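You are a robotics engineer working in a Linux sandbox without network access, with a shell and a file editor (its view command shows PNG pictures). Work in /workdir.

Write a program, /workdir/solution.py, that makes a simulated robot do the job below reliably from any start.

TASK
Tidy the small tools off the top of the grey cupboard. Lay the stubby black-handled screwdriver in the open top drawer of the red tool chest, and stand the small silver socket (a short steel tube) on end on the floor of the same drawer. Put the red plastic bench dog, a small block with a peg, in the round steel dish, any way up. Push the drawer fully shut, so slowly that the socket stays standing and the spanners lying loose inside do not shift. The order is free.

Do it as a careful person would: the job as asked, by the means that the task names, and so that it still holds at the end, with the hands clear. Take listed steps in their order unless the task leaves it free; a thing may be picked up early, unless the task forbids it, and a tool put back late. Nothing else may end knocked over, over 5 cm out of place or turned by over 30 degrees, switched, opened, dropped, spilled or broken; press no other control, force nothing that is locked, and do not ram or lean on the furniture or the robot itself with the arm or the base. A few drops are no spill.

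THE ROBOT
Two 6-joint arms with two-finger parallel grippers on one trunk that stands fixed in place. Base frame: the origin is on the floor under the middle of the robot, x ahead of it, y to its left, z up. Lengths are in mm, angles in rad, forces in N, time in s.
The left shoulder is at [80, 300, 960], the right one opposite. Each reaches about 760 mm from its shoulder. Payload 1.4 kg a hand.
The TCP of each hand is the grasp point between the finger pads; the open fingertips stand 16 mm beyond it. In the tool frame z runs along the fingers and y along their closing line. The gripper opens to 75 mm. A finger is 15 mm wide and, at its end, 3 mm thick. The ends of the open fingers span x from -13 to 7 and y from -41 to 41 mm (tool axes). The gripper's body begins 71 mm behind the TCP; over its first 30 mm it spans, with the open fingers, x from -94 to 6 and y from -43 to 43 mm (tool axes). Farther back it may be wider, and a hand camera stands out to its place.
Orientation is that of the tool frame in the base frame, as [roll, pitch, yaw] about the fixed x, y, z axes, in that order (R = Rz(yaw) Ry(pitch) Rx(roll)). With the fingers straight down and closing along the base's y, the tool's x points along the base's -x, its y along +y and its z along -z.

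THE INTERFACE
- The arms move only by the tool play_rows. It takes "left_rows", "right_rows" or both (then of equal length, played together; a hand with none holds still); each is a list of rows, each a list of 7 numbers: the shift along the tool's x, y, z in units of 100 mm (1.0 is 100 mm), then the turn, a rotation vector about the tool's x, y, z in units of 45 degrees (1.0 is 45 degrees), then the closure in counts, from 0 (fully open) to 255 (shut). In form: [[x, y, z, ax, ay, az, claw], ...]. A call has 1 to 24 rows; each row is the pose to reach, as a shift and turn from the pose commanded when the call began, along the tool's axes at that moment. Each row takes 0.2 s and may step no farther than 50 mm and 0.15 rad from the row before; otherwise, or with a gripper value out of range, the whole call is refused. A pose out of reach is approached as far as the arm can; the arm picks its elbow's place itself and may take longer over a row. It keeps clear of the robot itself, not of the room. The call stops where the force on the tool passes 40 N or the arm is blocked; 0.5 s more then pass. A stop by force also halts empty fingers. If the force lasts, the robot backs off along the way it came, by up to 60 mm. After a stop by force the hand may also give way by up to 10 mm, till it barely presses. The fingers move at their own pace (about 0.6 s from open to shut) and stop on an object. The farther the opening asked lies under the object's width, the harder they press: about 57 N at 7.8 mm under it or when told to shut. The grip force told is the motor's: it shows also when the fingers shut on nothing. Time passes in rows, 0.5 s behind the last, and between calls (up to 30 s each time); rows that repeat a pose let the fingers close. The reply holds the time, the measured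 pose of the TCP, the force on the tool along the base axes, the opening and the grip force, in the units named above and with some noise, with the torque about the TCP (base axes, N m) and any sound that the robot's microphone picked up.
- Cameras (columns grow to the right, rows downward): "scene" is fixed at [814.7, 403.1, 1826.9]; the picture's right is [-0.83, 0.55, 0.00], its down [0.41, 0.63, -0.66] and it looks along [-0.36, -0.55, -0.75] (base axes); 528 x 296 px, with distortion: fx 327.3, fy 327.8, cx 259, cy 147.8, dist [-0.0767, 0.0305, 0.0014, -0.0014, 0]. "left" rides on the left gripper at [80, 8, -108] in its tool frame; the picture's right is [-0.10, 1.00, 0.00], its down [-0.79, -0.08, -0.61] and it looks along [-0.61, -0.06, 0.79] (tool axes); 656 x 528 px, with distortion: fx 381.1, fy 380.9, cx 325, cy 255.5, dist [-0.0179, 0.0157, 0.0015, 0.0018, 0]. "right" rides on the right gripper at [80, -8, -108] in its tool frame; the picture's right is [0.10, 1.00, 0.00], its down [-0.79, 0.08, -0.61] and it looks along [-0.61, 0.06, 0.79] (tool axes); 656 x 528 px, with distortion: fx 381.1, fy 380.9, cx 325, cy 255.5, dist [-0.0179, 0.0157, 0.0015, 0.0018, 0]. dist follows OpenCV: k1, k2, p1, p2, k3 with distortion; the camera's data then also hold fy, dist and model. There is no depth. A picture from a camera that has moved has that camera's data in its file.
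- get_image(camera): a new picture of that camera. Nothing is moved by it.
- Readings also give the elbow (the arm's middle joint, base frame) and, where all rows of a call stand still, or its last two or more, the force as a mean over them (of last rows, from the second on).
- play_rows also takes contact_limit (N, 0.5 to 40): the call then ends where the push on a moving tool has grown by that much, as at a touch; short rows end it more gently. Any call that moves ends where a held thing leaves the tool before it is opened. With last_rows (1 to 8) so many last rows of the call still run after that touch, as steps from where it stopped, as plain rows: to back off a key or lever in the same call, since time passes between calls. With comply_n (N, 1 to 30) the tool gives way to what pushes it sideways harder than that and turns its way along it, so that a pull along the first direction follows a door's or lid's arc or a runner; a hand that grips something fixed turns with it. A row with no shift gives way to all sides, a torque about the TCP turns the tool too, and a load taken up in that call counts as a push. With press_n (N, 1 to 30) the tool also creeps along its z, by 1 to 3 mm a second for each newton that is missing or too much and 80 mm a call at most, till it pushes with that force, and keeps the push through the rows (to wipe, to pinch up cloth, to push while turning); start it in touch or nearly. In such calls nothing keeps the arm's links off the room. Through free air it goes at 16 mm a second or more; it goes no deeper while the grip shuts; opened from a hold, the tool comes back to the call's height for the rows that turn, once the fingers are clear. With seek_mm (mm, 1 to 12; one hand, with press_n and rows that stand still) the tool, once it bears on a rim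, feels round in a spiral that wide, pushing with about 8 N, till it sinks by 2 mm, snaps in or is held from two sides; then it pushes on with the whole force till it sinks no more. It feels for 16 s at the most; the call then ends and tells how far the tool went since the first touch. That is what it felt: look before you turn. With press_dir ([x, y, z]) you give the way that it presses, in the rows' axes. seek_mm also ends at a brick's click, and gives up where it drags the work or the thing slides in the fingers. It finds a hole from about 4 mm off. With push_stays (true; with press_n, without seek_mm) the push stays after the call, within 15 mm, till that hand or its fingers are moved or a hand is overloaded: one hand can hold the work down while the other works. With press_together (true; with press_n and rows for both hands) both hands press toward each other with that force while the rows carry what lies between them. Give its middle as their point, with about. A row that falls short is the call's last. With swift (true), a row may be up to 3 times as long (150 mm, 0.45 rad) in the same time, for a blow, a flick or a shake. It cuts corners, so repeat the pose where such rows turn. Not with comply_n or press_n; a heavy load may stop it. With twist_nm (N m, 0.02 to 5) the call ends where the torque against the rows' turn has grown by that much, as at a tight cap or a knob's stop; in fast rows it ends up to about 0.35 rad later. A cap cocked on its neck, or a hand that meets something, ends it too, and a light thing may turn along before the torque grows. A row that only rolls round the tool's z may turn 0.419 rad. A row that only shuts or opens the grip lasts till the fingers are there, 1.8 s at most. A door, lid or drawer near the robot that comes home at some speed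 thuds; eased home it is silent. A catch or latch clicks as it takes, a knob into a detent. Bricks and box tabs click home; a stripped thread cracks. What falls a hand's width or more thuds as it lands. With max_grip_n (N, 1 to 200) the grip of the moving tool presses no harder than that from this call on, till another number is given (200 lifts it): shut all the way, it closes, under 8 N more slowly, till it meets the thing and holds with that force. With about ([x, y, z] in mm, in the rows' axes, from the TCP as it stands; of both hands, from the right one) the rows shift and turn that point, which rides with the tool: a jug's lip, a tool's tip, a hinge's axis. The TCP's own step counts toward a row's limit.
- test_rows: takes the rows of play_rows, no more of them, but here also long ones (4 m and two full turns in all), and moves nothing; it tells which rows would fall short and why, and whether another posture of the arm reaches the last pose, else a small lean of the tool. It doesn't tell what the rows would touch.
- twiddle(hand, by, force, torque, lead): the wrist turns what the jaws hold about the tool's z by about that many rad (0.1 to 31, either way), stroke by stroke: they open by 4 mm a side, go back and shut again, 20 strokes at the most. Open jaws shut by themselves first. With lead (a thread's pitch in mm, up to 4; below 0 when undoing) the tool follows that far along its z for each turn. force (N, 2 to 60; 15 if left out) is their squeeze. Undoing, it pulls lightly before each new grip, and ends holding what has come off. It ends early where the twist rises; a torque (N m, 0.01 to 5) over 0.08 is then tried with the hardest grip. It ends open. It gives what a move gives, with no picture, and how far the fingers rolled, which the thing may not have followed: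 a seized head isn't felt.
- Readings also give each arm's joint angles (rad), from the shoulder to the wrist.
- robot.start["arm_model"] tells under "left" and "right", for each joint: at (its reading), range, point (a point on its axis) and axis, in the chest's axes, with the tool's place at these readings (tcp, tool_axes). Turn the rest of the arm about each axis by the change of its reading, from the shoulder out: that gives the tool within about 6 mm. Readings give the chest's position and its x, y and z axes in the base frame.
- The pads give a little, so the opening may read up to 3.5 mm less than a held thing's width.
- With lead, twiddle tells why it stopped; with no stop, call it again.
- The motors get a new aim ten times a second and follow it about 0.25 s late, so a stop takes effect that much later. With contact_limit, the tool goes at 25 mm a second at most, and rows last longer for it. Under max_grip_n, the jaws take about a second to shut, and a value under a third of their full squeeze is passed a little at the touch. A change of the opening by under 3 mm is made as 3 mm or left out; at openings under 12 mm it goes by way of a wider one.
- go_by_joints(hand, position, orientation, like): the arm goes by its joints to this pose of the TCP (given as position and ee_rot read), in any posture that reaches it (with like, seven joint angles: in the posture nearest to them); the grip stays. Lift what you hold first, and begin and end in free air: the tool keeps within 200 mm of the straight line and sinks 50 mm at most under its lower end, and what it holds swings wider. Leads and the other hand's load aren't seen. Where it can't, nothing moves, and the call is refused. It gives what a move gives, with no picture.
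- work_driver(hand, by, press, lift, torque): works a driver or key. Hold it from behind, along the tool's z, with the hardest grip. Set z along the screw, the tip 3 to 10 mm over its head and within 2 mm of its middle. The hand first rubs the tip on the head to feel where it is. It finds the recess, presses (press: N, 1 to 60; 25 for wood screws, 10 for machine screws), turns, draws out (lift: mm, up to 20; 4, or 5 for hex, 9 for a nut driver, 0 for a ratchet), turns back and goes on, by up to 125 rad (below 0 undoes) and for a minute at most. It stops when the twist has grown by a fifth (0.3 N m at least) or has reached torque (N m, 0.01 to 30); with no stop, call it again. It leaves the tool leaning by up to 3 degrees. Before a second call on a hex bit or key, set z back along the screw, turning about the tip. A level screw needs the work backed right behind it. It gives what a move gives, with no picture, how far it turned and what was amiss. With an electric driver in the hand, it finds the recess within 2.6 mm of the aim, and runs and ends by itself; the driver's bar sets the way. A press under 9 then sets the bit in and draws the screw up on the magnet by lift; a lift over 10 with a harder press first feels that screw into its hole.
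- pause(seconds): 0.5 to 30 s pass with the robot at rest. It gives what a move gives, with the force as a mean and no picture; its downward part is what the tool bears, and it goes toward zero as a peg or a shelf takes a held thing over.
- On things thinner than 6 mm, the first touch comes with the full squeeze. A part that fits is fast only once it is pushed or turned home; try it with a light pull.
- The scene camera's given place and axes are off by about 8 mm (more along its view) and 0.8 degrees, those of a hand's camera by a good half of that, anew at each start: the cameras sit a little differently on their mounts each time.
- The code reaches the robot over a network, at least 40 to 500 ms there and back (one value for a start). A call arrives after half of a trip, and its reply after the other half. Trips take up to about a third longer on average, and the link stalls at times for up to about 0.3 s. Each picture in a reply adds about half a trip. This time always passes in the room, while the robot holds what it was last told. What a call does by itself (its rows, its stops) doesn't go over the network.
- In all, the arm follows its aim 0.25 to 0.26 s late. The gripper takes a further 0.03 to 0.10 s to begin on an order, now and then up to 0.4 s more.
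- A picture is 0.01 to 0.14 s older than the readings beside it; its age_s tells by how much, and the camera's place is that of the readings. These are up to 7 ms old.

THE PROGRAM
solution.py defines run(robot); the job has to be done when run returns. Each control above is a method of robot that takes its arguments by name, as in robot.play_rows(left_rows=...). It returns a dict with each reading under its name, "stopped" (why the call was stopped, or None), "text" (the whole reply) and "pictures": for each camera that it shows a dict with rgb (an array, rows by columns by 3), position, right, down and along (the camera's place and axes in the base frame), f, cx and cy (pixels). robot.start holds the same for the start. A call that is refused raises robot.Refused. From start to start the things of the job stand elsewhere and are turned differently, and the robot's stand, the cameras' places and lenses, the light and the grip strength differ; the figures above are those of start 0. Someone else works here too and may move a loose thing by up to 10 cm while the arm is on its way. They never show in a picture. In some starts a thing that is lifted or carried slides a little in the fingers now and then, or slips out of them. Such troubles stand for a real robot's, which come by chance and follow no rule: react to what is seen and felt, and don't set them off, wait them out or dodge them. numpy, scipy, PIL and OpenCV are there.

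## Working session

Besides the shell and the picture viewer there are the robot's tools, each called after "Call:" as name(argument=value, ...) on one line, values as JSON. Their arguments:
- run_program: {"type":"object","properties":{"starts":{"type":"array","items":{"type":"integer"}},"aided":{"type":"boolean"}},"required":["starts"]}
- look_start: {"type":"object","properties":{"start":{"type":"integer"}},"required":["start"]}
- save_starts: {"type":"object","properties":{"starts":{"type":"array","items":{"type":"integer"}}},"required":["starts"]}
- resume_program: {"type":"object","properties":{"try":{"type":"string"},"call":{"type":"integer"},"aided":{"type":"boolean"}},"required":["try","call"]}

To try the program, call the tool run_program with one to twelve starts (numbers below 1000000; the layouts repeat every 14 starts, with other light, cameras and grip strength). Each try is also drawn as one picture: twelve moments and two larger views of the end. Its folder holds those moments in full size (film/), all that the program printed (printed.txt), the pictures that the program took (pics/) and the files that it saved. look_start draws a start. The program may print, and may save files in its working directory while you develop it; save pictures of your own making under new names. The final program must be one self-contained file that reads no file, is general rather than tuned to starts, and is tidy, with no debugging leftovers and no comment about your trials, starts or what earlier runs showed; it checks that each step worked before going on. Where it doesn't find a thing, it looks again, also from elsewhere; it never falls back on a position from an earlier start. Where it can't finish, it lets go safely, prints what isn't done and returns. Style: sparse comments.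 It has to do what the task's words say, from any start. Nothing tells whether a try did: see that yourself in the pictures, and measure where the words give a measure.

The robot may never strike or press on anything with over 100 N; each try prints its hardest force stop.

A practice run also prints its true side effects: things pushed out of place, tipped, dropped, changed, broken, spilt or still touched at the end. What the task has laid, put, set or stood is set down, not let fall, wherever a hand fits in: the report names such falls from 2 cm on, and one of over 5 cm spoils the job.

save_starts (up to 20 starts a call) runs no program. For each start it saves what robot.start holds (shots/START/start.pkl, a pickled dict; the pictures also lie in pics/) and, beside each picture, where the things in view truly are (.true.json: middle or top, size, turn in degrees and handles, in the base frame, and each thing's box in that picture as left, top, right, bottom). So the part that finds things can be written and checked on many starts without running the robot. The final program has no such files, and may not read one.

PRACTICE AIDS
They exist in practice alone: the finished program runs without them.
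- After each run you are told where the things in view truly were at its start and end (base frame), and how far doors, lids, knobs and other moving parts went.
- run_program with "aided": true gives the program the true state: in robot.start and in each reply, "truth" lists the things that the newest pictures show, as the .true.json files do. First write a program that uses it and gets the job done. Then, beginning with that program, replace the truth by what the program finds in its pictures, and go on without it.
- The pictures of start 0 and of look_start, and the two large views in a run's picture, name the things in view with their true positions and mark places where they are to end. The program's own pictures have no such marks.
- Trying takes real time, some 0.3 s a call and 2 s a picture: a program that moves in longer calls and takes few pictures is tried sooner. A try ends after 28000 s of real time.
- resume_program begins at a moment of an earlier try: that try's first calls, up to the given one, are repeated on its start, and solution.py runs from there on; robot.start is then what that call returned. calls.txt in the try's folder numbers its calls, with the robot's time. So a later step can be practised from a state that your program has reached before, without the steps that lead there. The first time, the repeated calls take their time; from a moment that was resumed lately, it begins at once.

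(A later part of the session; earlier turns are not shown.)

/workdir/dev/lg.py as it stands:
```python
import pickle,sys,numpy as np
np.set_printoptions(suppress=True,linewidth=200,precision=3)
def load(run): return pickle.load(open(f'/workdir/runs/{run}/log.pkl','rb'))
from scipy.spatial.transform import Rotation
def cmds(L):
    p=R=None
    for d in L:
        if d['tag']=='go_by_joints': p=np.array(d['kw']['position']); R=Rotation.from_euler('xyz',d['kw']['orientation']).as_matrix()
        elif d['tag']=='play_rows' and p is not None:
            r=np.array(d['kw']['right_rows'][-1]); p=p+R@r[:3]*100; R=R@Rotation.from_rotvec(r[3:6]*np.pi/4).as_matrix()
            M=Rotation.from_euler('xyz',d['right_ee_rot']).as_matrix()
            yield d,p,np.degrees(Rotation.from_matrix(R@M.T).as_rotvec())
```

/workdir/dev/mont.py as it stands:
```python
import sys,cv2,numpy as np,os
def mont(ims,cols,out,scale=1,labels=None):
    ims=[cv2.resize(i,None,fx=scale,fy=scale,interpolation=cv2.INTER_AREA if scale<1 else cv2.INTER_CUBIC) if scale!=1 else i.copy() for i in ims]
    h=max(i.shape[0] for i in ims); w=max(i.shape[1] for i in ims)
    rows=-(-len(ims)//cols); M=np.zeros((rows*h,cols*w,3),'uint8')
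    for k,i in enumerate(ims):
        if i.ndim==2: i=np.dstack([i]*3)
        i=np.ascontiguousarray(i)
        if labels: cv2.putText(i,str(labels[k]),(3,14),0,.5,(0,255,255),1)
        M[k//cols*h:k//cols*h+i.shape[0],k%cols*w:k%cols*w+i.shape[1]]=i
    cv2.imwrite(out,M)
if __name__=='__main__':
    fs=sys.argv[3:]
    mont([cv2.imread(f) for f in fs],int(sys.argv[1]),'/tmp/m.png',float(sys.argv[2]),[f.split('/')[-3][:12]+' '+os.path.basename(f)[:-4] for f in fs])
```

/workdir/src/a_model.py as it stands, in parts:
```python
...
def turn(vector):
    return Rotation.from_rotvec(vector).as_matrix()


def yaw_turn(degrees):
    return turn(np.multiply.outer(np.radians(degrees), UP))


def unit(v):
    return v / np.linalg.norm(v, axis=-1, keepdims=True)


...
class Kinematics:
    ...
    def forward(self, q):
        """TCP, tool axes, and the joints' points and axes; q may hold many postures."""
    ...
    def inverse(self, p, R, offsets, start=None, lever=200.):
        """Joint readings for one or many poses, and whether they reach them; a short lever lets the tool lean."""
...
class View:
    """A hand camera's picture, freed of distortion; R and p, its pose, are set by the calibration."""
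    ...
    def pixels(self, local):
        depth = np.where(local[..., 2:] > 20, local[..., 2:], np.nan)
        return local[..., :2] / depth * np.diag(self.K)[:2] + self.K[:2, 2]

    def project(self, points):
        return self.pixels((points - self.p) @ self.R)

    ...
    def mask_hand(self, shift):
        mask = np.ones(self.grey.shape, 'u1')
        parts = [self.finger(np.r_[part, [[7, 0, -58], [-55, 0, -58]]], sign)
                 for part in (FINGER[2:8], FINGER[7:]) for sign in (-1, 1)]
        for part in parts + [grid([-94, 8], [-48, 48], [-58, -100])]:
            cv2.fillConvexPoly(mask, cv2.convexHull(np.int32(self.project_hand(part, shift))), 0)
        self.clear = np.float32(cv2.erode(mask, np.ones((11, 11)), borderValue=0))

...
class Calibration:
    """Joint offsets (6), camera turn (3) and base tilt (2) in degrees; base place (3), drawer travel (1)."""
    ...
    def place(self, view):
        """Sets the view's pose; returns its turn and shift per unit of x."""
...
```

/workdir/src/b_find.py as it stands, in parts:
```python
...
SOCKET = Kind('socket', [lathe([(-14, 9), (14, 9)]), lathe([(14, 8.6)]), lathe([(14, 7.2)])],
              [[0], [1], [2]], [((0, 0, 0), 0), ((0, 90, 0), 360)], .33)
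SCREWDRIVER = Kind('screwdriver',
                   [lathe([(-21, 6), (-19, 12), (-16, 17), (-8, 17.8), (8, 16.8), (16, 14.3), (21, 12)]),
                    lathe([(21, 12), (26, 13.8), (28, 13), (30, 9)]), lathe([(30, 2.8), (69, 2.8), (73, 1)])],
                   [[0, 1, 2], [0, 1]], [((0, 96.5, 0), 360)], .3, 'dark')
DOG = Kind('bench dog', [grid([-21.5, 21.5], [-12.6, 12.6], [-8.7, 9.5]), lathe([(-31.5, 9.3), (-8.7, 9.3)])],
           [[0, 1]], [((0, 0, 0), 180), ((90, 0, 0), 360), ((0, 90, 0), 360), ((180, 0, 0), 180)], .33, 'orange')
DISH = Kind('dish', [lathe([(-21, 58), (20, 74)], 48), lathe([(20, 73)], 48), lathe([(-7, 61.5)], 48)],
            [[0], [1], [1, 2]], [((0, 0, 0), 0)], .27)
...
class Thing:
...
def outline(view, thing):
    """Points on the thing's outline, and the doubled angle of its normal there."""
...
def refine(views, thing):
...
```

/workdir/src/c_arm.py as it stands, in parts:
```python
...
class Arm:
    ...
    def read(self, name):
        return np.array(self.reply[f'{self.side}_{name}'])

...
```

Call:
run_program(starts=[6,18,22], aided=true)

```text
start 6: the program ran to its end; ended at 376 s after 186 calls; force stops 1, the hardest at 44 N; side effects: stubby screwdriver on the floor; stubby screwdriver was dropped, not set down; picture: runs/015_start6/film.png
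truly, at the start (base frame, mm): thirteen millimetre socket middle [582.0, -147.0, 914.0], turned 15.0 degrees; top tool chest drawer inside top [459.0, -700.0, 852.0], turned -90.0 degrees; stubby screwdriver middle [646.0, -163.0, 916.0], turned 83.0 degrees; bench dog middle [756.0, -67.0, 920.0], turned -156.0 degrees; steel parts dish middle [659.0, 75.0, 921.0], turned 93.0 degrees; top tool chest drawer middle [369.0, -700.0, 872.0], slid to 250.0 (shut 0.0, open 375.0); ten millimetre spanner middle [329.0, -499.0, 855.0], turned -5.0 degrees; measuring jug middle [688.0, 290.0, 972.0], turned -120.0 degrees; twelve millimetre spanner middle [409.0, -650.0, 856.0], turned -179.0 degrees; left cupboard door middle [507.0, 245.0, 470.0], turned to 0.0 degrees (shut 0.0, open 105.0); fourteen millimetre spanner middle [409.0, -735.0, 856.0], turned -180.0 degrees; motor oil bottle middle [828.0, 350.0, 1011.0], turned -90.0 degrees
truly, at the end (base frame, mm): top tool chest drawer inside top [381.0, -700.0, 852.0], turned -90.0 degrees; bench dog middle [756.0, -67.0, 920.0], turned -156.0 degrees; steel parts dish middle [659.0, 75.0, 921.0], turned 93.0 degrees; top tool chest drawer middle [292.0, -700.0, 872.0], slid to 327.6 (shut 0.0, open 375.0); ten millimetre spanner middle [251.0, -499.0, 855.0], turned -5.0 degrees; twelve millimetre spanner middle [331.0, -650.0, 856.0], turned -179.0 degrees; fourteen millimetre spanner middle [331.0, -735.0, 856.0], turned -180.0 degrees; measuring jug middle [688.0, 290.0, 972.0], turned -120.0 degrees; eight millimetre spanner middle [511.0, -700.0, 855.0], turned 180.0 degrees; seventeen millimetre spanner middle [331.0, -820.0, 857.0], turned 178.0 degrees; shop towel middle [677.0, -551.0, 961.0], its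 own corners [[814.0, -396.0, 961.0], [533.0, -413.0, 961.0], [545.0, -697.0, 962.0], [826.0, -680.0, 961.0]], 100% lying open; nineteen millimetre spanner middle [331.0, -905.0, 857.0], turned -177.0 degrees; left cupboard door middle [507.0, 245.0, 470.0], turned to 0.0 degrees (shut 0.0, open 105.0); motor oil bottle middle [828.0, 350.0, 1011.0], turned -90.0 degrees
truly, parts that move: top tool chest drawer slides from 0 (shut) to 375 (open) mm: 250 at the start, 250 to 328 on the way, 327.6 at the end; left cupboard door turns from 0 (shut) to 105 (open) degrees: 0 at the start, 0 to 0 on the way, 0 at the end; bottom right parts cabinet drawer slides from 0 (shut) to 125 (open) mm: 0 at the start, 0 to 0 on the way, 0 at the end; second tool chest drawer slides from 0 (shut) to 375 (open) mm: 0 at the start, 0 to 0 on the way, 0 at the end; bottom third parts cabinet drawer slides from 0 (shut) to 125 (open) mm: 0 at the start, 0 to 0 on the way, 0 at the end; bottom second parts cabinet drawer slides from 0 (shut) to 125 (open) mm: 0 at the start, 0 to 0 on the way, 0 at the end; third right parts cabinet drawer slides from 0 (shut) to 125 (open) mm: 0 at the start, 0 to 0 on the way, 0 at the end; third third parts cabinet drawer slides from 0 (shut) to 125 (open) mm: 0 at the start, 0 to 0 on the way, 0 at the end
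Not done: the screwdriver was not found
reopen grip 25.7 thirteen [582.0, -147.0, 914.0] 15.0 0; stubby s [313.0, -176.0, 9.0] 8.0 166; ten mill [251.0, -499.0, 855.0] -5.0 1;

start 18: the program ran to its end; ended at 449 s after 215 calls; force stops 0; side effects: none; picture: runs/015_start18/film.png
truly, at the start (base frame, mm): thirteen millimetre socket middle [522.0, -270.0, 914.0], turned -132.0 degrees; top tool chest drawer inside top [459.0, -800.0, 852.0], turned -90.0 degrees; stubby screwdriver middle [681.0, -341.0, 916.0], turned -179.0 degrees; bench dog middle [661.0, -217.0, 920.0], turned -14.0 degrees; steel parts dish middle [569.0, -75.0, 921.0], turned 176.0 degrees; top tool chest drawer middle [369.0, -800.0, 872.0], slid to 250.0 (shut 0.0, open 375.0); ten millimetre spanner middle [317.0, -594.0, 855.0], turned 74.0 degrees; measuring jug middle [638.0, 156.0, 972.0], turned -120.0 degrees; twelve millimetre spanner middle [409.0, -750.0, 856.0], turned -179.0 degrees; fourteen millimetre spanner middle [409.0, -835.0, 856.0], turned -180.0 degrees; motor oil bottle middle [828.0, 250.0, 1011.0], turned -90.0 degrees
truly, at the end (base frame, mm): thirteen millimetre socket middle [377.0, -686.0, 866.0], turned 178.0 degrees; top tool chest drawer inside top [500.0, -800.0, 852.0], turned -90.0 degrees; stubby screwdriver middle [427.0, -606.0, 869.0], turned 92.0 degrees; bench dog middle [566.0, -79.0, 935.0], turned 26.0 degrees; steel parts dish middle [569.0, -75.0, 921.0], turned 176.0 degrees; top tool chest drawer middle [410.0, -800.0, 872.0], slid to 208.9 (shut 0.0, open 375.0); ten millimetre spanner middle [358.0, -594.0, 855.0], turned 74.0 degrees; measuring jug middle [638.0, 156.0, 972.0], turned -120.0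 degrees; twelve millimetre spanner middle [450.0, -750.0, 856.0], turned -179.0 degrees; fourteen millimetre spanner middle [450.0, -835.0, 856.0], turned -180.0 degrees; shop towel middle [677.0, -651.0, 961.0], its own corners [[814.0, -496.0, 961.0], [533.0, -513.0, 961.0], [545.0, -797.0, 962.0], [826.0, -780.0, 961.0]], 100% lying open; motor oil bottle middle [828.0, 250.0, 1011.0], turned -90.0 degrees
truly, parts that move: top tool chest drawer slides from 0 (shut) to 375 (open) mm: 250 at the start, 0 to 250 on the way, 208.9 at the end; second tool chest drawer slides from 0 (shut) to 375 (open) mm: 0 at the start, 0 to 0 on the way, 0 at the end; bottom right parts cabinet drawer slides from 0 (shut) to 125 (open) mm: 0 at the start, 0 to 0 on the way, 0 at the end; bottom third parts cabinet drawer slides from 0 (shut) to 125 (open) mm: 0 at the start, 0 to 0 on the way, 0 at the end; third right parts cabinet drawer slides from 0 (shut) to 125 (open) mm: 0 at the start, 0 to 0 on the way, 0 at the end; bottom second parts cabinet drawer slides from 0 (shut) to 125 (open) mm: 0 at the start, 0 to 0 on the way, 0 at the end; third third parts cabinet drawer slides from 0 (shut) to 125 (open) mm: 0 at the start, 0 to 0 on the way, 0 at the end; third second parts cabinet drawer slides from 0 (shut) to 125 (open) mm: 0 at the start, 0 to 0 on the way, 0 at the end
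reopen grip 26.6 thirteen [377.0, -686.0, 866.0] 178.0 0; stubby s [427.0, -606.0, 869.0] 92.0 0; ten mill [358.0, -594.0, 855.0] 74.0 1;

start 22: the program ran to its end; ended at 460 s after 247 calls; force stops 0; side effects: none; picture: runs/015_start22/film.png
truly, at the start (base frame, mm): thirteen millimetre socket middle [521.0, -280.0, 914.0], turned -87.0 degrees; top tool chest drawer inside top [409.0, -750.0, 852.0], turned -90.0 degrees; stubby screwdriver middle [650.0, -274.0, 916.0], turned -129.0 degrees; bench dog middle [594.0, -65.0, 920.0], turned 13.0 degrees; steel parts dish middle [555.0, 111.0, 921.0], turned 90.0 degrees; top tool chest drawer middle [319.0, -750.0, 872.0], slid to 250.0 (shut 0.0, open 375.0); ten millimetre spanner middle [310.0, -537.0, 855.0], turned -70.0 degrees; ten millimetre socket middle [529.0, -530.0, 773.0], turned -180.0 degrees; measuring jug middle [588.0, 320.0, 972.0], turned -120.0 degrees; shop towel middle [627.0, -601.0, 961.0], its own corners [[764.0, -446.0, 961.0], [483.0, -463.0, 961.0], [495.0, -747.0, 962.0], [776.0, -730.0, 961.0]], 100% lying open; twelve millimetre spanner middle [359.0, -700.0, 856.0], turned -179.0 degrees; right cupboard door middle [457.0, -155.0, 470.0], turned to 0.0 degrees (shut 0.0, open 105.0)
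truly, at the end (base frame, mm): thirteen millimetre socket middle [420.0, -633.0, 866.0], turned -176.0 degrees; top tool chest drawer inside top [455.0, -750.0, 852.0], turned -90.0 degrees; stubby screwdriver middle [322.0, -603.0, 868.0], turned 108.0 degrees; bench dog middle [562.0, 117.0, 935.0], turned 43.0 degrees; steel parts dish middle [555.0, 111.0, 921.0], turned 90.0 degrees; top tool chest drawer middle [365.0, -750.0, 872.0], slid to 204.2 (shut 0.0, open 375.0); ten millimetre spanner middle [356.0, -537.0, 855.0], turned -70.0 degrees; twelve millimetre spanner middle [405.0, -700.0, 856.0], turned -179.0 degrees; measuring jug middle [588.0, 320.0, 972.0], turned -120.0 degrees; fourteen millimetre spanner middle [405.0, -785.0, 856.0], turned -180.0 degrees; shop towel middle [627.0, -601.0, 961.0], its own corners [[764.0, -446.0, 961.0], [483.0, -463.0, 961.0], [495.0, -747.0, 962.0], [776.0, -730.0, 961.0]], 100% lying open; seventeen millimetre spanner middle [405.0, -870.0, 857.0], turned 178.0 degrees; second tool chest drawer middle [569.0, -750.0, 779.0], slid to 0.0 (shut 0.0, open 375.0)
truly, parts that move: top tool chest drawer slides from 0 (shut) to 375 (open) mm: 250 at the start, 0 to 250 on the way, 204.2 at the end; right cupboard door turns from 0 (shut) to 105 (open) degrees: 0 at the start, 0 to 0 on the way, 0 at the end; bottom right parts cabinet drawer slides from 0 (shut) to 125 (open) mm: 0 at the start, 0 to 0 on the way, 0 at the end; bottom third parts cabinet drawer slides from 0 (shut) to 125 (open) mm: 0 at the start, 0 to 0 on the way, 0 at the end; second tool chest drawer slides from 0 (shut) to 375 (open) mm: 0 at the start, 0 to 0 on the way, 0 at the end; third right parts cabinet drawer slides from 0 (shut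) to 125 (open) mm: 0 at the start, 0 to 0 on the way, 0 at the end; bottom second parts cabinet drawer slides from 0 (shut) to 125 (open) mm: 0 at the start, 0 to 0 on the way, 0 at the end; third third parts cabinet drawer slides from 0 (shut) to 125 (open) mm: 0 at the start, 0 to 0 on the way, 0 at the end
reopen grip 25.0 thirteen [420.0, -633.0, 866.0] -176.0 0; stubby s [322.0, -603.0, 868.0] 108.0 22; ten mill [356.0, -537.0, 855.0] -70.0 1;
```

```bash
cd /workdir; cat runs/015_start6/notes.txt | cut -c1-110 | awk '/ pose /{p=1} p' | cut -d']' -f2- | tr '\n' ';'; echo; for s in 18 22; do echo == $s;  cat runs/015_start$s/notes.txt | cut -c1-120 | grep -v -e travel -e down -e lifted -e push -e destin -e located -e ' pose ' | sed 's/ [0-9]*s cpu[0-9]*//'; done
```

```text
 TEXT stopped in row 7 (right hand): the held thing left the tool; the commanded pose is now the; STOP stopped in row 7 (right hand): the held thing left the tool; the commanded pose is now the; lifted 0.0; travel 0 16.0; found screwdriver 0.56 [ 636.8 -239.   917.2] yaw 69 rest 0 err [-2.1 -1.3 -1.7] tilt 22; destination 1.14 [ 384.59 -612.    852.  ] 319 0 [-0.67  0.   -0.74]; grasp screwdriver 3.66 35 65 [-0.67  0.   -0.74] [ 0.64 -0.26  3.27]; travel 0 1.0; found screwdriver 0.55 [ 642.1 -236.6  914.4] yaw 71 rest 0 err [ 2.3  1.4 -4.4] tilt 22; miss [ 2.72 -5.96 53.71]; found screwdriver 0.22 [ 638.7 -225.6  918.3] yaw 79 rest 0 err [-4.5 13.3 -0.6] tilt 22; found screwdriver 0.52 [ 642.2 -228.1  920.7] yaw 50 rest 0 err [10.4  5.4  1.9] tilt 22; miss [-5.08  8.61  4.56]; found screwdriver 0.23 [ 638.2 -236.9  916.9] yaw 52 rest 0 err [ 6.7 -4.9 -2. ] tilt 20; found screwdriver 0.33 [ 634.2 -244.   917.2] yaw 32 rest 0 err [  8.7 -18.6  -1.7] tilt 20; travel 0 1.0; found screwdriver 0.57 [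 634.6 -236.6  916.5] yaw 63 rest 0 err [-1.9 -1.  -2.3] tilt 22; destination 1.07 [ 396.58 -612.    852.  ] 323 0 [-0.63  0.   -0.78]; grasp screwdriver 2.8 35 65 [-0.63  0.   -0.78] [ 0.67 -0.26  3.31]; travel 0 1.0; found screwdriver 0.55 [ 640.1 -234.5  915.1] yaw 65 rest 0 err [ 2.8  1.4 -3.8] tilt 22; miss [ 0.09 -5.64 53.68]; found screwdriver 0.49 [ 635.9 -226.3  918.2] yaw 59 rest 0 err [ 0.9  8.4 -0.7] tilt 22; miss [-4.44 10.55  6.04]; found screwdriver 0.32 [ 639.4 -232.1  914.9] yaw 53 rest 0 err [ 6.6  1.1 -3.9] tilt 22; found screwdriver 0.41 [ 637.8 -233.7  913.7] yaw 63 rest 0 err [ 1.3  1.9 -5.1] tilt 22; miss [  4.89 -10.71  -1.17]; travel 0 1.0; found screwdriver 0.58 [ 633.8 -236.8  916.5] yaw 62 rest 0 err [-2.3 -1.4 -2.3] tilt 22; destination 1.18 [ 396.51 -612.    852.  ] 322 0 [-0.63  0.   -0.78]; grasp screwdriver 2.79 35 65 [-0.63  0.   -0.78] [ 0.67 -0.26  3.31]; travel 0 1.0; found screwdriver 0.57 [ 639.8 -233.3  914.8] yaw 63 rest 0 err [ 3.3  2.3 -4.1] tilt 22; miss [-1.77 -4.68 54.33]; found screwdriver 0.52 [ 637.  -227.4  917.2] yaw 66 rest 0 err [-0.6  8.7 -1.6] tilt 22; miss [-0.89  5.93  3.66]; gripped 37.2; lifted 37.2; destination 0.71 [ 396.53 -612.    852.  ] 326 0 [-0.63 -0.01 -0.78]; travel 1025 1.0; TEXT stopped in row 13 (right hand): the held thing left the tool; the commanded pose is now ; STOP stopped in row 13 (right hand): the held thing left the tool; the commanded pose is now ; arrived 0.0; TEXT heard: thud, thud; travel 0 16.0; found screwdriver; travel 0 16.0; found screwdriver; travel 0 16.0; travel 0 16.0; found screwdriver 0.15 [ 521.  -342.4  917.9] yaw 0 rest 0 err [ 233.3 -116.4  906.1] tilt 16; travel 0 16.0; travel 0 16.0; found screwdriver 0.22 [808.8 -99.4 916.9] yaw 19 rest 0 err [519.7 134.8 905. ] tilt 166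; travel 0 16.0; travel 0 16.0; found screwdriver 0.21 [ 307.2 -521.9  868. ] yaw 339 rest 0 err [  17.8 -305.   856.1] tilt ; travel 0 16.0; travel 0 16.0; found screwdriver 0.22 [ 749.5 -127.4  917.4] yaw 3 rest 0 err [461.8  99.9 905.5] tilt 166; travel 0 16.0; travel 0 16.0; found screwdriver 0.27 [ 338.1 -779.2  871.6] yaw 352 rest 0 err [  50.1 -556.7  859.7] tilt ; travel 0 10.5; travel 0 16.0; found screwdriver 0.27 [743.7 111.4 914.4] yaw 59 rest 0 err [443.7 359.1 902.6] tilt 166; travel 0 16.0; travel 0 16.0; found screwdriver 0.27 [700.4 -12.2 931.5] yaw 48 rest 0 err [404.3 232.7 919.7] tilt 166; travel 0 16.0; travel 0 16.0; found screwdriver 0.24 [749.4  78.2 916.9] yaw 75 rest 0 err [443.  328.7 905. ] tilt 166; end; STOP stopped in row 4 (right hand): the force on the tool passed its limit at 44 N (the readi;
== 18
[16] found dish 0.43 [565.  -29.6 923.3] yaw 0 rest 0 err [-4.  -4.6  2.3] tilt 0
[16] found bench dog 0.71 [ 661.4 -168.   930.9] yaw 166 rest 0 err [ 0.4 -1.  -0.1] tilt 0
[16] found screwdriver 0.63 [ 702.2 -291.3  915.9] yaw 180 rest 0 err [-4.2 -0.3 -3. ] tilt 0
[16] found socket 0.64 [ 521.9 -220.9  914.1] yaw 0 rest 0 err [-0.1 -0.9  0.1] tilt 0
[16] grasp screwdriver 2.0 35 65 [-0.71  0.   -0.71] [-0.78  0.    4.62]
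[19] found screwdriver 0.09 [ 711.4 -287.3  915.6] yaw 166 rest 0 err [-94.2  16.9  -3.3] tilt 0
[19] found screwdriver 0.22 [ 760.  -301.8  919.3] yaw -2 rest 0 err [ 4.3 -4.7  0.5] tilt 0
[23] found screwdriver 0.61 [ 801.1 -300.   916.2] yaw 176 rest 0 err [-5.2 -0.3 -2.7] tilt 0
[23] grasp screwdriver 8.68 5.6 35.6 [-0.81  0.   -0.59] [-33.78  -0.    47.86]
[25] found screwdriver 0.52 [ 809.3 -298.9  914.7] yaw 176 rest 0 err [ 3.   0.8 -4.2] tilt 0
[25] miss [ 3.17  3.23 58.6 ]
[32] found screwdriver 0.59 [ 814.  -297.3  915.6] yaw 180 rest 0 err [ 7.7  0.7 -3.2] tilt 0
[32] miss [-2.67 -4.28  4.52]
[36] gripped 0.0
[40] found screwdriver 0.61 [ 804.1 -300.1  915.5] yaw 176 rest 0 err [-2.2 -0.3 -3.4] tilt 0
[40] grasp screwdriver 9.2 5.6 35.6 [-0.81  0.   -0.59] [-33.78  -0.    47.86]
[42] found screwdriver 0.52 [ 811.1 -299.4  914.4] yaw 176 rest 0 err [ 4.8  0.4 -4.5] tilt 0
[42] miss [ 3.34  3.39 55.91]
[49] found screwdriver 0.60 [ 813.5 -297.4  916.7] yaw 180 rest 0 err [ 7.2  0.6 -2.2] tilt 0
[49] miss [-2.79 -3.13  4.36]
[53] gripped 5.1
[58] arrived 5.1
[74] found screwdriver 0.27 [ 386.3 -583.7  870.2] yaw 92 rest 0 err [-0.6 -2.4 -1.7] tilt 0
[74] grasp bench dog 1.15 27 57 [-0.67  0.   -0.74] [0. 0. 0.]
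[77] found bench dog 0.59 [ 663.4 -167.5  930.8] yaw 166 rest 0 err [ 2.4 -0.5 -0.2] tilt 0
[77] miss [-7.68  1.01 39.54]
[84] found bench dog 0.54 [ 663.2 -169.5  929.4] yaw 166 rest 0 err [ 2.2 -2.5 -1.6] tilt 0
[84] miss [-0.49 -1.45 -0.75]
[85] gripped 27.1
[89] arrived 27.1
[90] found dish 0.38 [567.2 -24.9 921.9] yaw 0 rest 0 err [-1.8  0.1  0.9] tilt 0
[106] found bench dog 0.53 [566.3 -28.8 943.1] yaw 26 rest 0 err [ 0.3  0.2 -2.9] tilt 0
[106] grasp socket 0.07 18 48 [-0.26  0.   -0.97] [2.07 0.   7.73]
[108] found socket 0.50 [ 521.9 -220.9  913.2] yaw 0 rest 0 err [-0.1 -0.9 -0.8] tilt 0
[108] miss [ 1.57 -1.93 42.85]
[115] found socket 0.52 [ 522.5 -221.3  910.3] yaw 0 rest 0 err [ 0.5 -1.3 -3.7] tilt 0
[115] miss [0.49 0.23 1.31]
[116] gripped 18.3
[121] arrived 18.3
[137] found socket 0.45 [ 336.9 -636.1  866.7] yaw 0 rest 0 err [ 0.9 -0.1  0.7] tilt 0
[157] handle 26.4
[165] TEXT heard: click
[177] end
== 22
[16] found dish 0.39 [599.9 104.8 924.4] yaw 0 rest 0 err [-5.1 -6.2  3.4] tilt 0
[16] found bench dog 0.66 [643.6 -65.8 931.8] yaw 11 rest 0 err [-0.4 -0.8  0.8] tilt 0
[16] found screwdriver 0.60 [ 712.8 -254.7  916.5] yaw 231 rest 0 err [-3.1 -0.4 -2.4] tilt 0
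[16] found socket 0.63 [ 569.9 -280.1  914.4] yaw 0 rest 0 err [-1.1 -0.1  0.3] tilt 0
[16] grasp screwdriver 2.89 35 65 [-0.67  0.   -0.74] [-0.79  0.26  4.56]
[19] found screwdriver 0.46 [ 715.8 -254.3  915.4] yaw 231 rest 0 err [-0.1 -0.  -3.5] tilt 0
[19] miss [-5.21 -1.88 42.41]
[26] found screwdriver 0.20 [ 717.4 -250.2  918.2] yaw 222 rest 0 err [-1.4  6.8 -0.7] tilt 0
[26] found screwdriver 0.31 [ 750.9 -212.3  921.4] yaw 11 rest 0 err [75.8 66.6  2.6] tilt 0
[30] found screwdriver 0.52 [ 712.  -254.8  917. ] yaw 230 rest 0 err [-4.2 -0.2 -1.9] tilt 0
[30] grasp screwdriver 2.72 35 65 [-0.67  0.   -0.74] [-0.79  0.26  4.56]
[32] found screwdriver 0.49 [ 715.9 -254.5  915.6] yaw 231 rest 0 err [ 0.  -0.2 -3.2] tilt 0
[32] miss [-2.07 -7.95 52.76]
[39] found screwdriver 0.22 [ 718.9 -249.5  918.8] yaw 225 rest 0 err [ 1.   6.6 -0.1] tilt 0
[39] found screwdriver 0.37 [ 710.6 -253.3  921.4] yaw 230 rest 0 err [-5.6  1.3  2.6] tilt 0
[39] miss [ 0.93  5.94 -1.32]
[43] gripped 38.5
[48] arrived 33.8
[62] found screwdriver 0.21 [ 342.2 -573.5  869. ] yaw 95 rest 0 err [13.  54.7 -1.9] tilt 22
[62] grasp bench dog 0.64 27 57 [-0.59  0.   -0.81] [0. 0. 0.]
[65] found bench dog 0.54 [644.6 -63.2 932.5] yaw 13 rest 0 err [0.6 1.8 1.5] tilt 0
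[65] miss [-5.09  2.28 40.42]
[72] found bench dog 0.50 [638.1 -67.2 934.2] yaw 13 rest 0 err [-5.9 -2.2  3.2] tilt 0
[72] miss [ 1.43 -1.64 -6.68]
[81] found bench dog 0.52 [646.1 -64.7 930.4] yaw 10 rest 0 err [ 2.1  0.3 -0.6] tilt 0
[81] miss [-5.33  1.4   7.64]
[88] found bench dog 0.61 [643.6 -66.4 931.1] yaw 11 rest 0 err [-0.4 -1.4  0.1] tilt 0
[88] grasp bench dog 0.64 27 57 [-0.59  0.   -0.81] [0. 0. 0.]
[90] found bench dog 0.58 [645.8 -63.4 932.2] yaw 11 rest 0 err [1.8 1.6 1.2] tilt 0
[90] miss [-2.74  5.07 51.79]
[97] found bench dog 0.41 [639.9 -66.4 932.8] yaw 13 rest 0 err [-4.1 -1.4  1.8] tilt 0
[97] found bench dog 0.45 [638.8 -66.5 933.7] yaw 13 rest 0 err [-5.1 -1.5  2.7] tilt 0
[97] miss [12.42 -0.68  2.08]
[106] found bench dog 0.50 [641.4 -66.5 933. ] yaw 13 rest 0 err [-2.5 -1.5  2. ] tilt 0
[106] miss [-1.14 -1.41  2.38]
[107] gripped 27.0
[110] STOP None ['right hand out of reach, approached as far as the arm can: row 12 (row 12: the arm is stret
[111] arrived 27.0
[112] found dish 0.33 [596.  110.8 923.7] yaw 0 rest 0 err [-9.  -0.2  2.7] tilt 0
[112] found dish 0.32 [599.2 114.9 919.3] yaw 0 rest 0 err [-5.8  3.9 -1.7] tilt 0
[116] found dish 0.30 [600.8 109.9 923.7] yaw 0 rest 0 err [-4.2 -1.1  2.7] tilt 0
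[119] arrived 27.0
[135] found bench dog 0.45 [611.6 120.4 947.9] yaw 43 rest 0 err [-0.4  3.4  1.9] tilt 0
[135] grasp socket 0.06 18 48 [-0.26  0.   -0.97] [2.07 0.   7.73]
[137] found socket 0.42 [ 571.9 -279.4  913.2] yaw 0 rest 0 err [ 0.9  0.6 -0.8] tilt 0
[137] found socket 0.42 [ 572.  -279.2  913. ] yaw 0 rest 0 err [ 1.   0.8 -1. ] tilt 0
[137] miss [-3.07 -1.17 43.65]
[144] found socket 0.39 [ 571.6 -279.6  913. ] yaw 0 rest 0 err [ 0.6  0.4 -1.1] tilt 0
[144] found socket 0.38 [ 571.9 -279.6  913. ] yaw 0 rest 0 err [ 0.9  0.4 -1. ] tilt 0
[144] miss [ 0.37 -0.98 -1.03]
[145] gripped 18.2
[151] arrived 18.2
[168] found socket 0.46 [ 423.5 -633.6  865.3] yaw 0 rest 0 err [-0.5 -0.6 -0.7] tilt 0
[189] handle 27.3
[200] TEXT heard: click
[211] end
```

```bash
cd /workdir; cat > dev/off2.py <<'E'
import sys,pickle,glob,time,json
sys.path.insert(0,'/workdir/dev')
from mont import mont
for _f in sorted(glob.glob('/workdir/src/[a-c]_*.py')): exec(compile(open(_f).read(),_f,'exec'))
np.set_printoptions(suppress=True,linewidth=200,precision=1)
TRUE={SOCKET:'thirteen millimetre socket',SCREWDRIVER:'stubby screwdriver',DOG:'bench dog',DISH:'steel parts dish'}
class Run:
    def __init__(s,name):
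        s.name=name; s.L=L=pickle.load(open(f'/workdir/runs/{name}/log.pkl','rb'))
        files=sorted(glob.glob(f'/workdir/runs/{name}/pics/*_right.png'))[1:]
        s.im=[d for d in L if d['tag']=='get_image' and 'right' in d['pictures']]
        s.file={d['n']:f for d,f in zip(s.im,files)}; s.reply={d['n']:d for d in L if 'n' in d}
        s.raw={d['view']['n']:d for d in L if d['tag']=='view'}; s.T={}; T={}
        for d in L:
            for t in d.get('truth',[]): T[t['name']]=t
            if 'n' in d: s.T[d['n']]=dict(T)
        if s.T[0]: h=s.T[0]['top tool chest drawer']['handles'][0]; s.o=np.array([h[0]-206,h[1]+750,0.])
        s.kin=Kinematics(L[0],'right')
    def cal(s,n):
        c=Calibration(s.kin); c.__dict__.update(s.raw[n]['cal']); return c
    def view(s,n):
        v=View.__new__(View); v.__dict__=dict(s.raw[n]['view']); v.cache={}
        v.rgb=cv2.undistort(cv2.imread(s.file[n])[...,::-1].copy(),v.K,np.array(s.reply[n]['pictures']['right']['dist'],float)).astype('f4'); v.grey=v.rgb.mean(2)
        v.mask_hand(s.raw[n]['cal']['shift']); return v
    def true(s,n,kind):
        t=s.T[n][TRUE[kind]]; p=np.array(t['centre'])-s.o
        if kind is SCREWDRIVER: p=p-25.5*yaw_turn(t['yaw'])[:,0]
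        if kind is DOG: p[2]+=11
        return Thing(kind,p,t['yaw'] if kind.rests[0][1] else 0)
def show(v,gamma=.6): return np.ascontiguousarray(np.uint8((v.rgb[...,::-1]/255)**gamma*255))
def dots(im,uv,col=(0,255,0),r=12):
    for w in uv[np.isfinite(uv).all(-1)]:
        if np.abs(w).max()<3000: cv2.circle(im,np.int32(w*16),r,col,-1,cv2.LINE_AA,4)
def crop(v,p,half,things=(),size=200):
    uv=v.project(p); s=size/2/(half*381/np.linalg.norm(p-v.p))
    A=np.array([[s,0,size/2-s*uv[0]],[0,s,size/2-s*uv[1]]]); im=cv2.warpAffine(show(v),A,(size,size),flags=cv2.INTER_CUBIC)
    for t,col in zip(things,((0,255,0),(255,0,255),(0,255,255))):
        o=outline(v,t)
        if o: dots(im,v.pixels(o[0])@A[:,:2].T+A[:,2],col,10)
    return im
E
python3 - <<'E'
exec(open('/workdir/dev/off2.py').read())
ims=[];lab=[]
for name,lo,hi in (('015_start6',17,92),('015_start22',17,58)):
    r=Run(name)
    for n in r.raw:
        if lo<=n<=hi:
            v=r.view(n); t=r.T[n][TRUE[SCREWDRIVER]]; th=r.true(n,SCREWDRIVER); d=(th.p-v.tool_p)@v.tool_R
            if np.linalg.norm(d)<30: print(name,n,'in tool',d,'open',v.opening,'yaw',t['yaw'],t['tilt'],'skew',round(np.degrees(np.arcsin(yaw_turn(t['yaw'])[:,0]@v.tool_R[:,1]))),'tcp',v.tool_p); ims.append(crop(v,v.tool_p,50,[th],220)); lab.append(n)
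    for d in r.L:
        if 'left the tool' in str(d.get('stopped')): print(d['n'],d['right_position'],d['time'])
mont(ims,6,'/tmp/m.png',1,lab)
E
```

```text
015_start6 26 in tool [ -0.5 -12.4  13.3] open 65.0 yaw 81.0 0 skew 12 tcp [ 626.3 -241.8  924.6]
015_start6 35 in tool [ 4.  -0.1 12.4] open 65.0 yaw 81.0 0 skew 13 tcp [ 638.4 -242.3  927.8]
015_start6 54 in tool [6.2 3.1 7.1] open 64.9 yaw 68.0 22 skew 12 tcp [ 640.7 -239.6  925.5]
015_start6 63 in tool [ 4.7 -7.6 -2.5] open 65.0 yaw 65.0 20 skew 30 tcp [ 636.1 -225.9  917.3]
015_start6 76 in tool [1.3 3.1 7. ] open 64.9 yaw 62.0 22 skew 13 tcp [ 636.2 -240.1  922.2]
015_start6 85 in tool [  4.1 -11.   -1.8] open 65.0 yaw 61.0 22 skew 16 tcp [ 631.  -224.4  917.3]
40 [631.8, -182.6, 955.1] 82.9
108 [595.1, -346.3, 1025.3] 206.1
015_start22 26 in tool [3.4 2.7 9.4] open 65.0 yaw -129.0 0 skew -16 tcp [ 714.5 -258.6  925.2]
015_start22 39 in tool [ 0.9  3.4 10.7] open 64.7 yaw -129.0 0 skew -16 tcp [ 712.7 -260.7  924.6]
015_start22 45 in tool [-3.3 -6.7 10.6] open 38.5 yaw -129.0 3 skew -16 tcp [ 703.6 -253.2  924.2]
015_start22 48 in tool [0.4 0.8 3.6] open 33.8 yaw 109.0 12 skew -3 tcp [ 332.  -623.3  906. ]
015_start22 56 in tool [ 1.3 -0.5  3. ] open 33.8 yaw 108.0 12 skew -3 tcp [ 332.2 -626.   872.1]
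```

View /tmp/m.png

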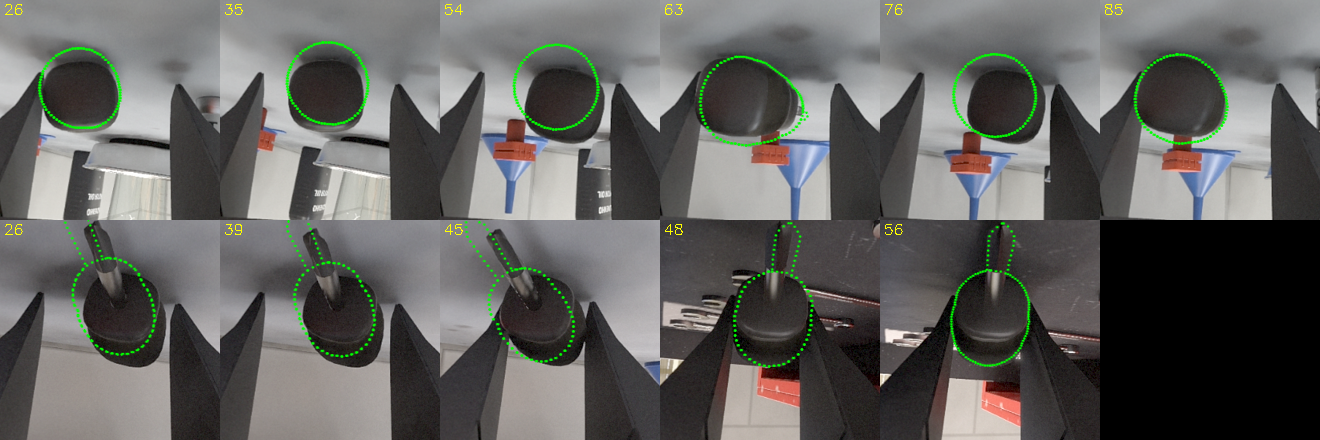

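```bash
cd /workdir; python3 - <<'E'
exec(open('/workdir/dev/off2.py').read())
from lg import cmds
np.set_printoptions(precision=2)
r=Run('015_start6'); k=r.kin
for d,p,w in cmds(r.L):
    if 18<=d['n']<=35:
        q=np.array(d['right_joint angles'])[k.JOINTS]; p1,R1,P,A=k.forward(q)
        aim=k.inverse(p+p1-d['right_position'],turn(np.radians(w))@R1,0,start=q)[0]
        print(d['n'],len(d['kw']['right_rows']),np.array(d['right_position']),'aim-q mrad',((aim-q)*1000).round(),'q',q,d['right_force'])
for n in (16,19,26,35,51,54,63,76,85):
    if n in r.raw: print(n,r.raw[n]['cal']['x'],r.raw[n]['view']['play'],round(r.raw[n]['view']['matched']))
E
```

```text
18 14 [ 620.8 -222.2  945.7] aim-q mrad [  2. -12.  18. -12. -11.   1.] q [ 0.03  1.02  0.51  1.19  0.97 -1.06] [-2.3, -0.3, -0.4]
20 8 [ 622.2 -206.8  947. ] aim-q mrad [  2.   1. -21.  11.  -9.  -4.] q [ 0.05  1.08  0.39  1.25  0.95 -1.07] [3.4, -0.3, 0.0]
21 4 [ 621.9 -205.9  946.3] aim-q mrad [  1.   3. -28.  15.  -9.  -5.] q [ 0.05  1.08  0.39  1.25  0.95 -1.07] [0.2, 0.2, -0.3]
22 4 [ 631.  -195.4  948.8] aim-q mrad [  5. -26.  79. -42.   3.  11.] q [ 0.07  1.14  0.28  1.26  0.95 -1.06] [-3.8, -0.2, 0.6]
23 6 [ 631.3 -191.5  920.1] aim-q mrad [ 10.  31. -70.  50.   9.   3.] q [ 0.07  1.09  0.48  1.13  0.96 -1.03] [7.0, -0.8, 0.6]
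24 3 [ 624.7 -186.7  920.9] aim-q mrad [  5.  28. -38.  30.   7.   1.] q [ 0.09  1.13  0.4   1.21  0.97 -1.04] [2.1, -1.4, 1.7]
25 5 [ 623.8 -187.6  919.6] aim-q mrad [ -1. -10.  56. -31.   1.  -7.] q [ 0.09  1.18  0.3   1.26  0.97 -1.03] [-3.1, -0.8, 1.8]
27 4 [ 632.3 -185.9  922.9] aim-q mrad [  3.   5.  31. -27.  14.  -8.] q [ 0.09  1.15  0.36  1.19  0.95 -1.03] [3.1, -0.3, 1.0]
28 2 [ 634.1 -186.4  921.5] aim-q mrad [  5.  10.  21. -23.  21.  -6.] q [ 0.09  1.15  0.38  1.17  0.96 -1.03] [-8.4, -1.6, 0.0]
29 2 [ 634.3 -186.5  921.6] aim-q mrad [  6.  13.  13. -19.  28.  -5.] q [ 0.09  1.15  0.38  1.17  0.96 -1.03] [-3.3, -1.3, 2.5]
30 4 [ 634.3 -186.5  921.6] aim-q mrad [  6.  19.   2. -13.  27.  -6.] q [ 0.09  1.15  0.38  1.17  0.96 -1.03] [-3.2, -0.9, 2.8]
31 3 [ 634.  -190.   922.3] aim-q mrad [  1.  16. -14.  10.  20.  -7.] q [ 0.08  1.14  0.38  1.18  0.97 -1.04] [-4.3, 0.1, -0.7]
32 2 [ 634.2 -188.6  922.6] aim-q mrad [ 2. 11.  6. -6. 11.  3.] q [ 0.09  1.15  0.35  1.19  0.98 -1.04] [-0.1, 0.5, 2.8]
33 2 [ 634.3 -188.   921.5] aim-q mrad [  3.  -6.  42. -30.   2.   3.] q [ 0.09  1.17  0.32  1.21  0.97 -1.03] [-3.9, -0.5, 0.6]
34 2 [ 635.5 -187.4  922.1] aim-q mrad [  4.  -8.  50. -32.  -6.   0.] q [ 0.09  1.17  0.33  1.2   0.97 -1.03] [0.7, -1.4, 3.4]
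16 [ -0.29  -0.18  -0.27  -1.14   0.08   0.76   0.53  -0.21  -0.05  -0.03  -0.49  -4.28 -48.34   0.28 249.46] [-0.11  0.02 -0.   -0.1   0.13 -0.01] 2928
19 [ -0.14  -0.16  -0.29  -1.03   0.5    0.88   0.16  -0.26   0.01  -0.08  -0.51  -3.67 -48.42  -0.03 249.36] [-0.12  0.11  0.02  0.06  0.22  0.09] 150
26 [ -0.34  -0.01  -0.57  -0.94   0.35   0.72   0.22  -0.23   0.02  -0.16  -0.47  -4.05 -47.9   -0.72 249.42] [-0.14  0.22  0.01 -0.28  0.37 -0.04] 88
35 [ -0.5    0.09  -0.79  -0.87   0.24   0.64   0.27  -0.18  -0.01  -0.22  -0.44  -4.39 -47.49  -1.28 249.48] [-0.15  0.2   0.01 -0.27  0.41 -0.04] 72
54 [ -0.36   0.13  -0.79  -0.93   0.34   0.7    0.23  -0.19   0.05  -0.17  -0.41  -4.88 -47.55  -0.96 249.34] [-0.01 -0.14 -0.03 -0.18 -0.1  -0.02] 39
63 [ -0.35   0.15  -0.72  -1.     0.29   0.74   0.22  -0.22   0.04  -0.23  -0.33  -5.39 -47.85  -0.36 249.38] [ 0.02  0.25  0.05  0.35 -0.17  0.08] 176
76 [ -0.29   0.21  -0.65  -1.03   0.33   0.76   0.25  -0.25   0.08  -0.22  -0.35  -5.64 -47.99   0.24 249.42] [-0.04  0.07  0.01  0.12 -0.04  0.07] 23
85 [ -0.29   0.23  -0.64  -1.05   0.32   0.77   0.24  -0.26   0.07  -0.24  -0.34  -5.81 -48.04   0.38 249.46] [0.   0.12 0.02 0.14 0.1  0.01] 165
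```

```bash
cd /workdir; python3 - <<'E'
exec(open('/workdir/dev/off2.py').read())
from lg import cmds
np.set_printoptions(precision=1)
for name in ('008_start0','010_start6','015_start18','015_start22'):
    r=Run(name); k=r.kin; k.low[2]=.1; k.high+=.03; D=[]; last=None; E=[]; pa=None
    for d,p,w in cmds(r.L):
        if d['stopped'] or 'out of reach' in d['text'] or d['n']>105: break
        q=np.array(d['right_joint angles'])[k.JOINTS]; p1,R1,P,A=k.forward(q); E.append(p1-d['right_position'])
        aim=k.inverse(p+p1-d['right_position'],turn(np.radians(w))@R1,0,start=q)[0]
        if last is not None and q[2]>.55: D.append((q-last,aim-q,np.full(6,len(d['kw']['right_rows']))))
        last=q
    D=np.array(D)*1000; print(name,'fk err',np.mean(E,0),np.std(E,0))
    for j in range(6):
        s=f' j{j+1}'
        for lo,hi in ((-60,-2),(-1,1),(2,60)):
            m=(D[:,0,j]>lo)&(D[:,0,j]<hi); x=D[m,1,j]
            if m.any(): s+=f' | n{m.sum():2d} {np.percentile(x,10):4.0f} {np.median(x):4.0f} {np.percentile(x,90):4.0f}'
        print(s)
E
```

```text
008_start0 fk err [-0.1  0.1  0.1] [0.2 0.3 0.4]
 j1 | n 1   -1   -1   -1 | n19   -5   -1    0 | n 5   -2    3    5
 j2 | n 7  -15  -12   -4 | n11   -9    7   12 | n14    3    7   12
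 j3 | n 2  -10   -9   -8 | n11   -1    2   10 | n15   -2    9   14
 j4 | n17  -28  -10   -2 | n 4  -22   -3    3 | n 8  -10    4   12
 j5 | n 7   -4   -2    4 | n23   -3    2    6 | n 9   -2    2    5
 j6 | n 3   -2   -1    4 | n20   -2    0    8 | n12   -2    0    8
010_start6 fk err [-0.1  0.2 -0.2] [0.2 0.3 0.4]
 j1 | n 7   -4    2    5 | n25   -0    3    4 | n 9    3    3    5
 j2 | n 9  -16    8   12 | n13    6   14   23 | n13    4   10   21
 j3 | n 2  -25  -10    5 | n10   -8    0   10 | n23  -21    6   15
 j4 | n28  -21  -11   16 | n 6  -15    2    9 | n 5   -6    3    8
 j5 | n13  -10   -1    2 | n24  -17    4    6 | n12   -2    3    5
 j6 | n 8   -6   -3    3 | n27   -5    1    8 | n 8   -2    2    5
015_start18 fk err [ 0.1  0.2 -0.2] [0.2 0.3 0.4]
 j1 | n10   -4   -3    2 | n22   -3    2    4 | n11    2    3    4
 j2 | n 8  -22  -17  -11 | n 9  -14  -11    3 | n19   -2    5   13
 j3 | n 5   -8   -2    5 | n 8  -10   -3    5 | n18   -0    4    8
 j4 | n19  -20   -8    3 | n 7    2    6   15 | n12   -7    4   10
 j5 | n 8   -4   -4   -1 | n24   -3   -0   17 | n16   -3    3    9
 j6 | n 7   -7   -4   -2 | n23   -4    1    5 | n15   -1    4    7
015_start22 fk err [ 0.2 -0.1  0.1] [0.2 0.4 0.4]
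 j1 | n13   -3   -1   -0 | n19   -2   -1    2 | n13   -2    2    4
 j2 | n 8  -21  -14   -6 | n 9  -21    4   13 | n18   -9    5   19
 j3 | n14  -19   -3   14 | n 6    3    8   18 | n12  -18    7   10
 j4 | n19  -25    0   11 | n 4  -11   -8   -3 | n21   -9   -1   14
 j5 | n14   -6   -3    1 | n19   -6    6    8 | n16   -2    2    9
 j6 | n14   -8   -5   -2 | n20   -4    1    7 | n14   -1    4    9
```

```bash
cd /workdir; python3 - <<'E'
exec(open('/workdir/dev/off2.py').read())
for name in ('009_start0','010_start6','015_start18','015_start22'):
    r=Run(name); c0=r.cal(16)
    for n in r.raw:
        d=r.raw[n]['view']
        for kind in (SOCKET,DOG):
            th=r.true(n,kind); dist=np.linalg.norm(th.p-d['tool_p'])
            if dist<65 and d['opening']>40 and abs(th.p[2]-900-th.height)<2:
                v=r.view(n); a=refine([v],refine([v],th)); loc=(a.p-v.p)@v.R; ray=unit(loc)
                v.play=np.zeros(6); c0.place(v); b=v.p+v.R@loc
                print(name[4:],n,kind.name[:4],round(d['matched']),f'{a.score:.2f}','reg',a.p-th.p,'survey',b-th.p,'along',round((b-th.p)@v.R@ray,1))
E
```

```text
start0 53 sock 1645 0.36 reg [ 0.8  0.  -1.1] survey [ 1.8 -0.2 -0.4] along 1.4
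start0 59 sock 1534 0.35 reg [ 0.4 -0.4 -0.3] survey [ 2.1 -2.2  0.6] along 1.4
start0 83 benc 661 0.52 reg [ 0.6  0.8 -1.3] survey [1.5 2.4 1. ] along 1.9
start0 90 benc 570 0.53 reg [ 0.4 -1.2 -0.7] survey [1.7 0.4 2.7] along 0.1
start6 53 benc 146 0.60 reg [0.5 5.2 0.8] survey [ 2.4  6.7 10.3] along 7.7
start6 82 sock 1282 0.55 reg [-0.9 -4.9 -3.8] survey [0.6 1.  3.3] along -1.3
start6 88 sock 697 0.51 reg [ 0.2 -4.5 -3.6] survey [ 3.2 -0.6  2.1] along 1.4
start18 77 benc 695 0.59 reg [ 1.7 -0.4  0.1] survey [ 4.7 -2.4  3.2] along 4.0
start18 84 benc 660 0.55 reg [ 2.3 -2.6 -1.5] survey [ 5.5 -5.2  2. ] along 6.1
start18 108 sock 1941 0.49 reg [-1.7 -1.4  0.9] survey [ 0.2 -3.4  2.4] along -2.3
start18 115 sock 1647 0.52 reg [-0.6 -1.6 -2.4] survey [ 2.8 -0.6 -0.1] along 2.0
start22 65 benc 337 0.54 reg [1.7 2.  0.8] survey [4.3 0.8 3.7] along 2.6
start22 72 benc 297 0.49 reg [ 0.4 -0.5 -0.4] survey [ 4.3 -1.8  5.3] along 2.2
start22 81 benc 309 0.53 reg [ 2.7  0.4 -1. ] survey [ 6.  -0.6  3.5] along 4.5
start22 90 benc 392 0.58 reg [2.8 2.  0.7] survey [5.2 1.  3.2] along 3.4
start22 97 benc 324 0.45 reg [-4.9 -1.5  2.5] survey [-0.8 -2.8  8.5] along -4.0
start22 106 benc 319 0.51 reg [ 2.9  0.  -1. ] survey [ 6.2 -1.   3.3] along 4.6
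start22 137 sock 1262 0.42 reg [ 0.4  0.8 -0.3] survey [ 2.2 -1.2  0.2] along 1.3
start22 144 sock 992 0.39 reg [ 0.   0.5 -0.4] survey [ 2.6 -0.4  0.7] along 1.6
```

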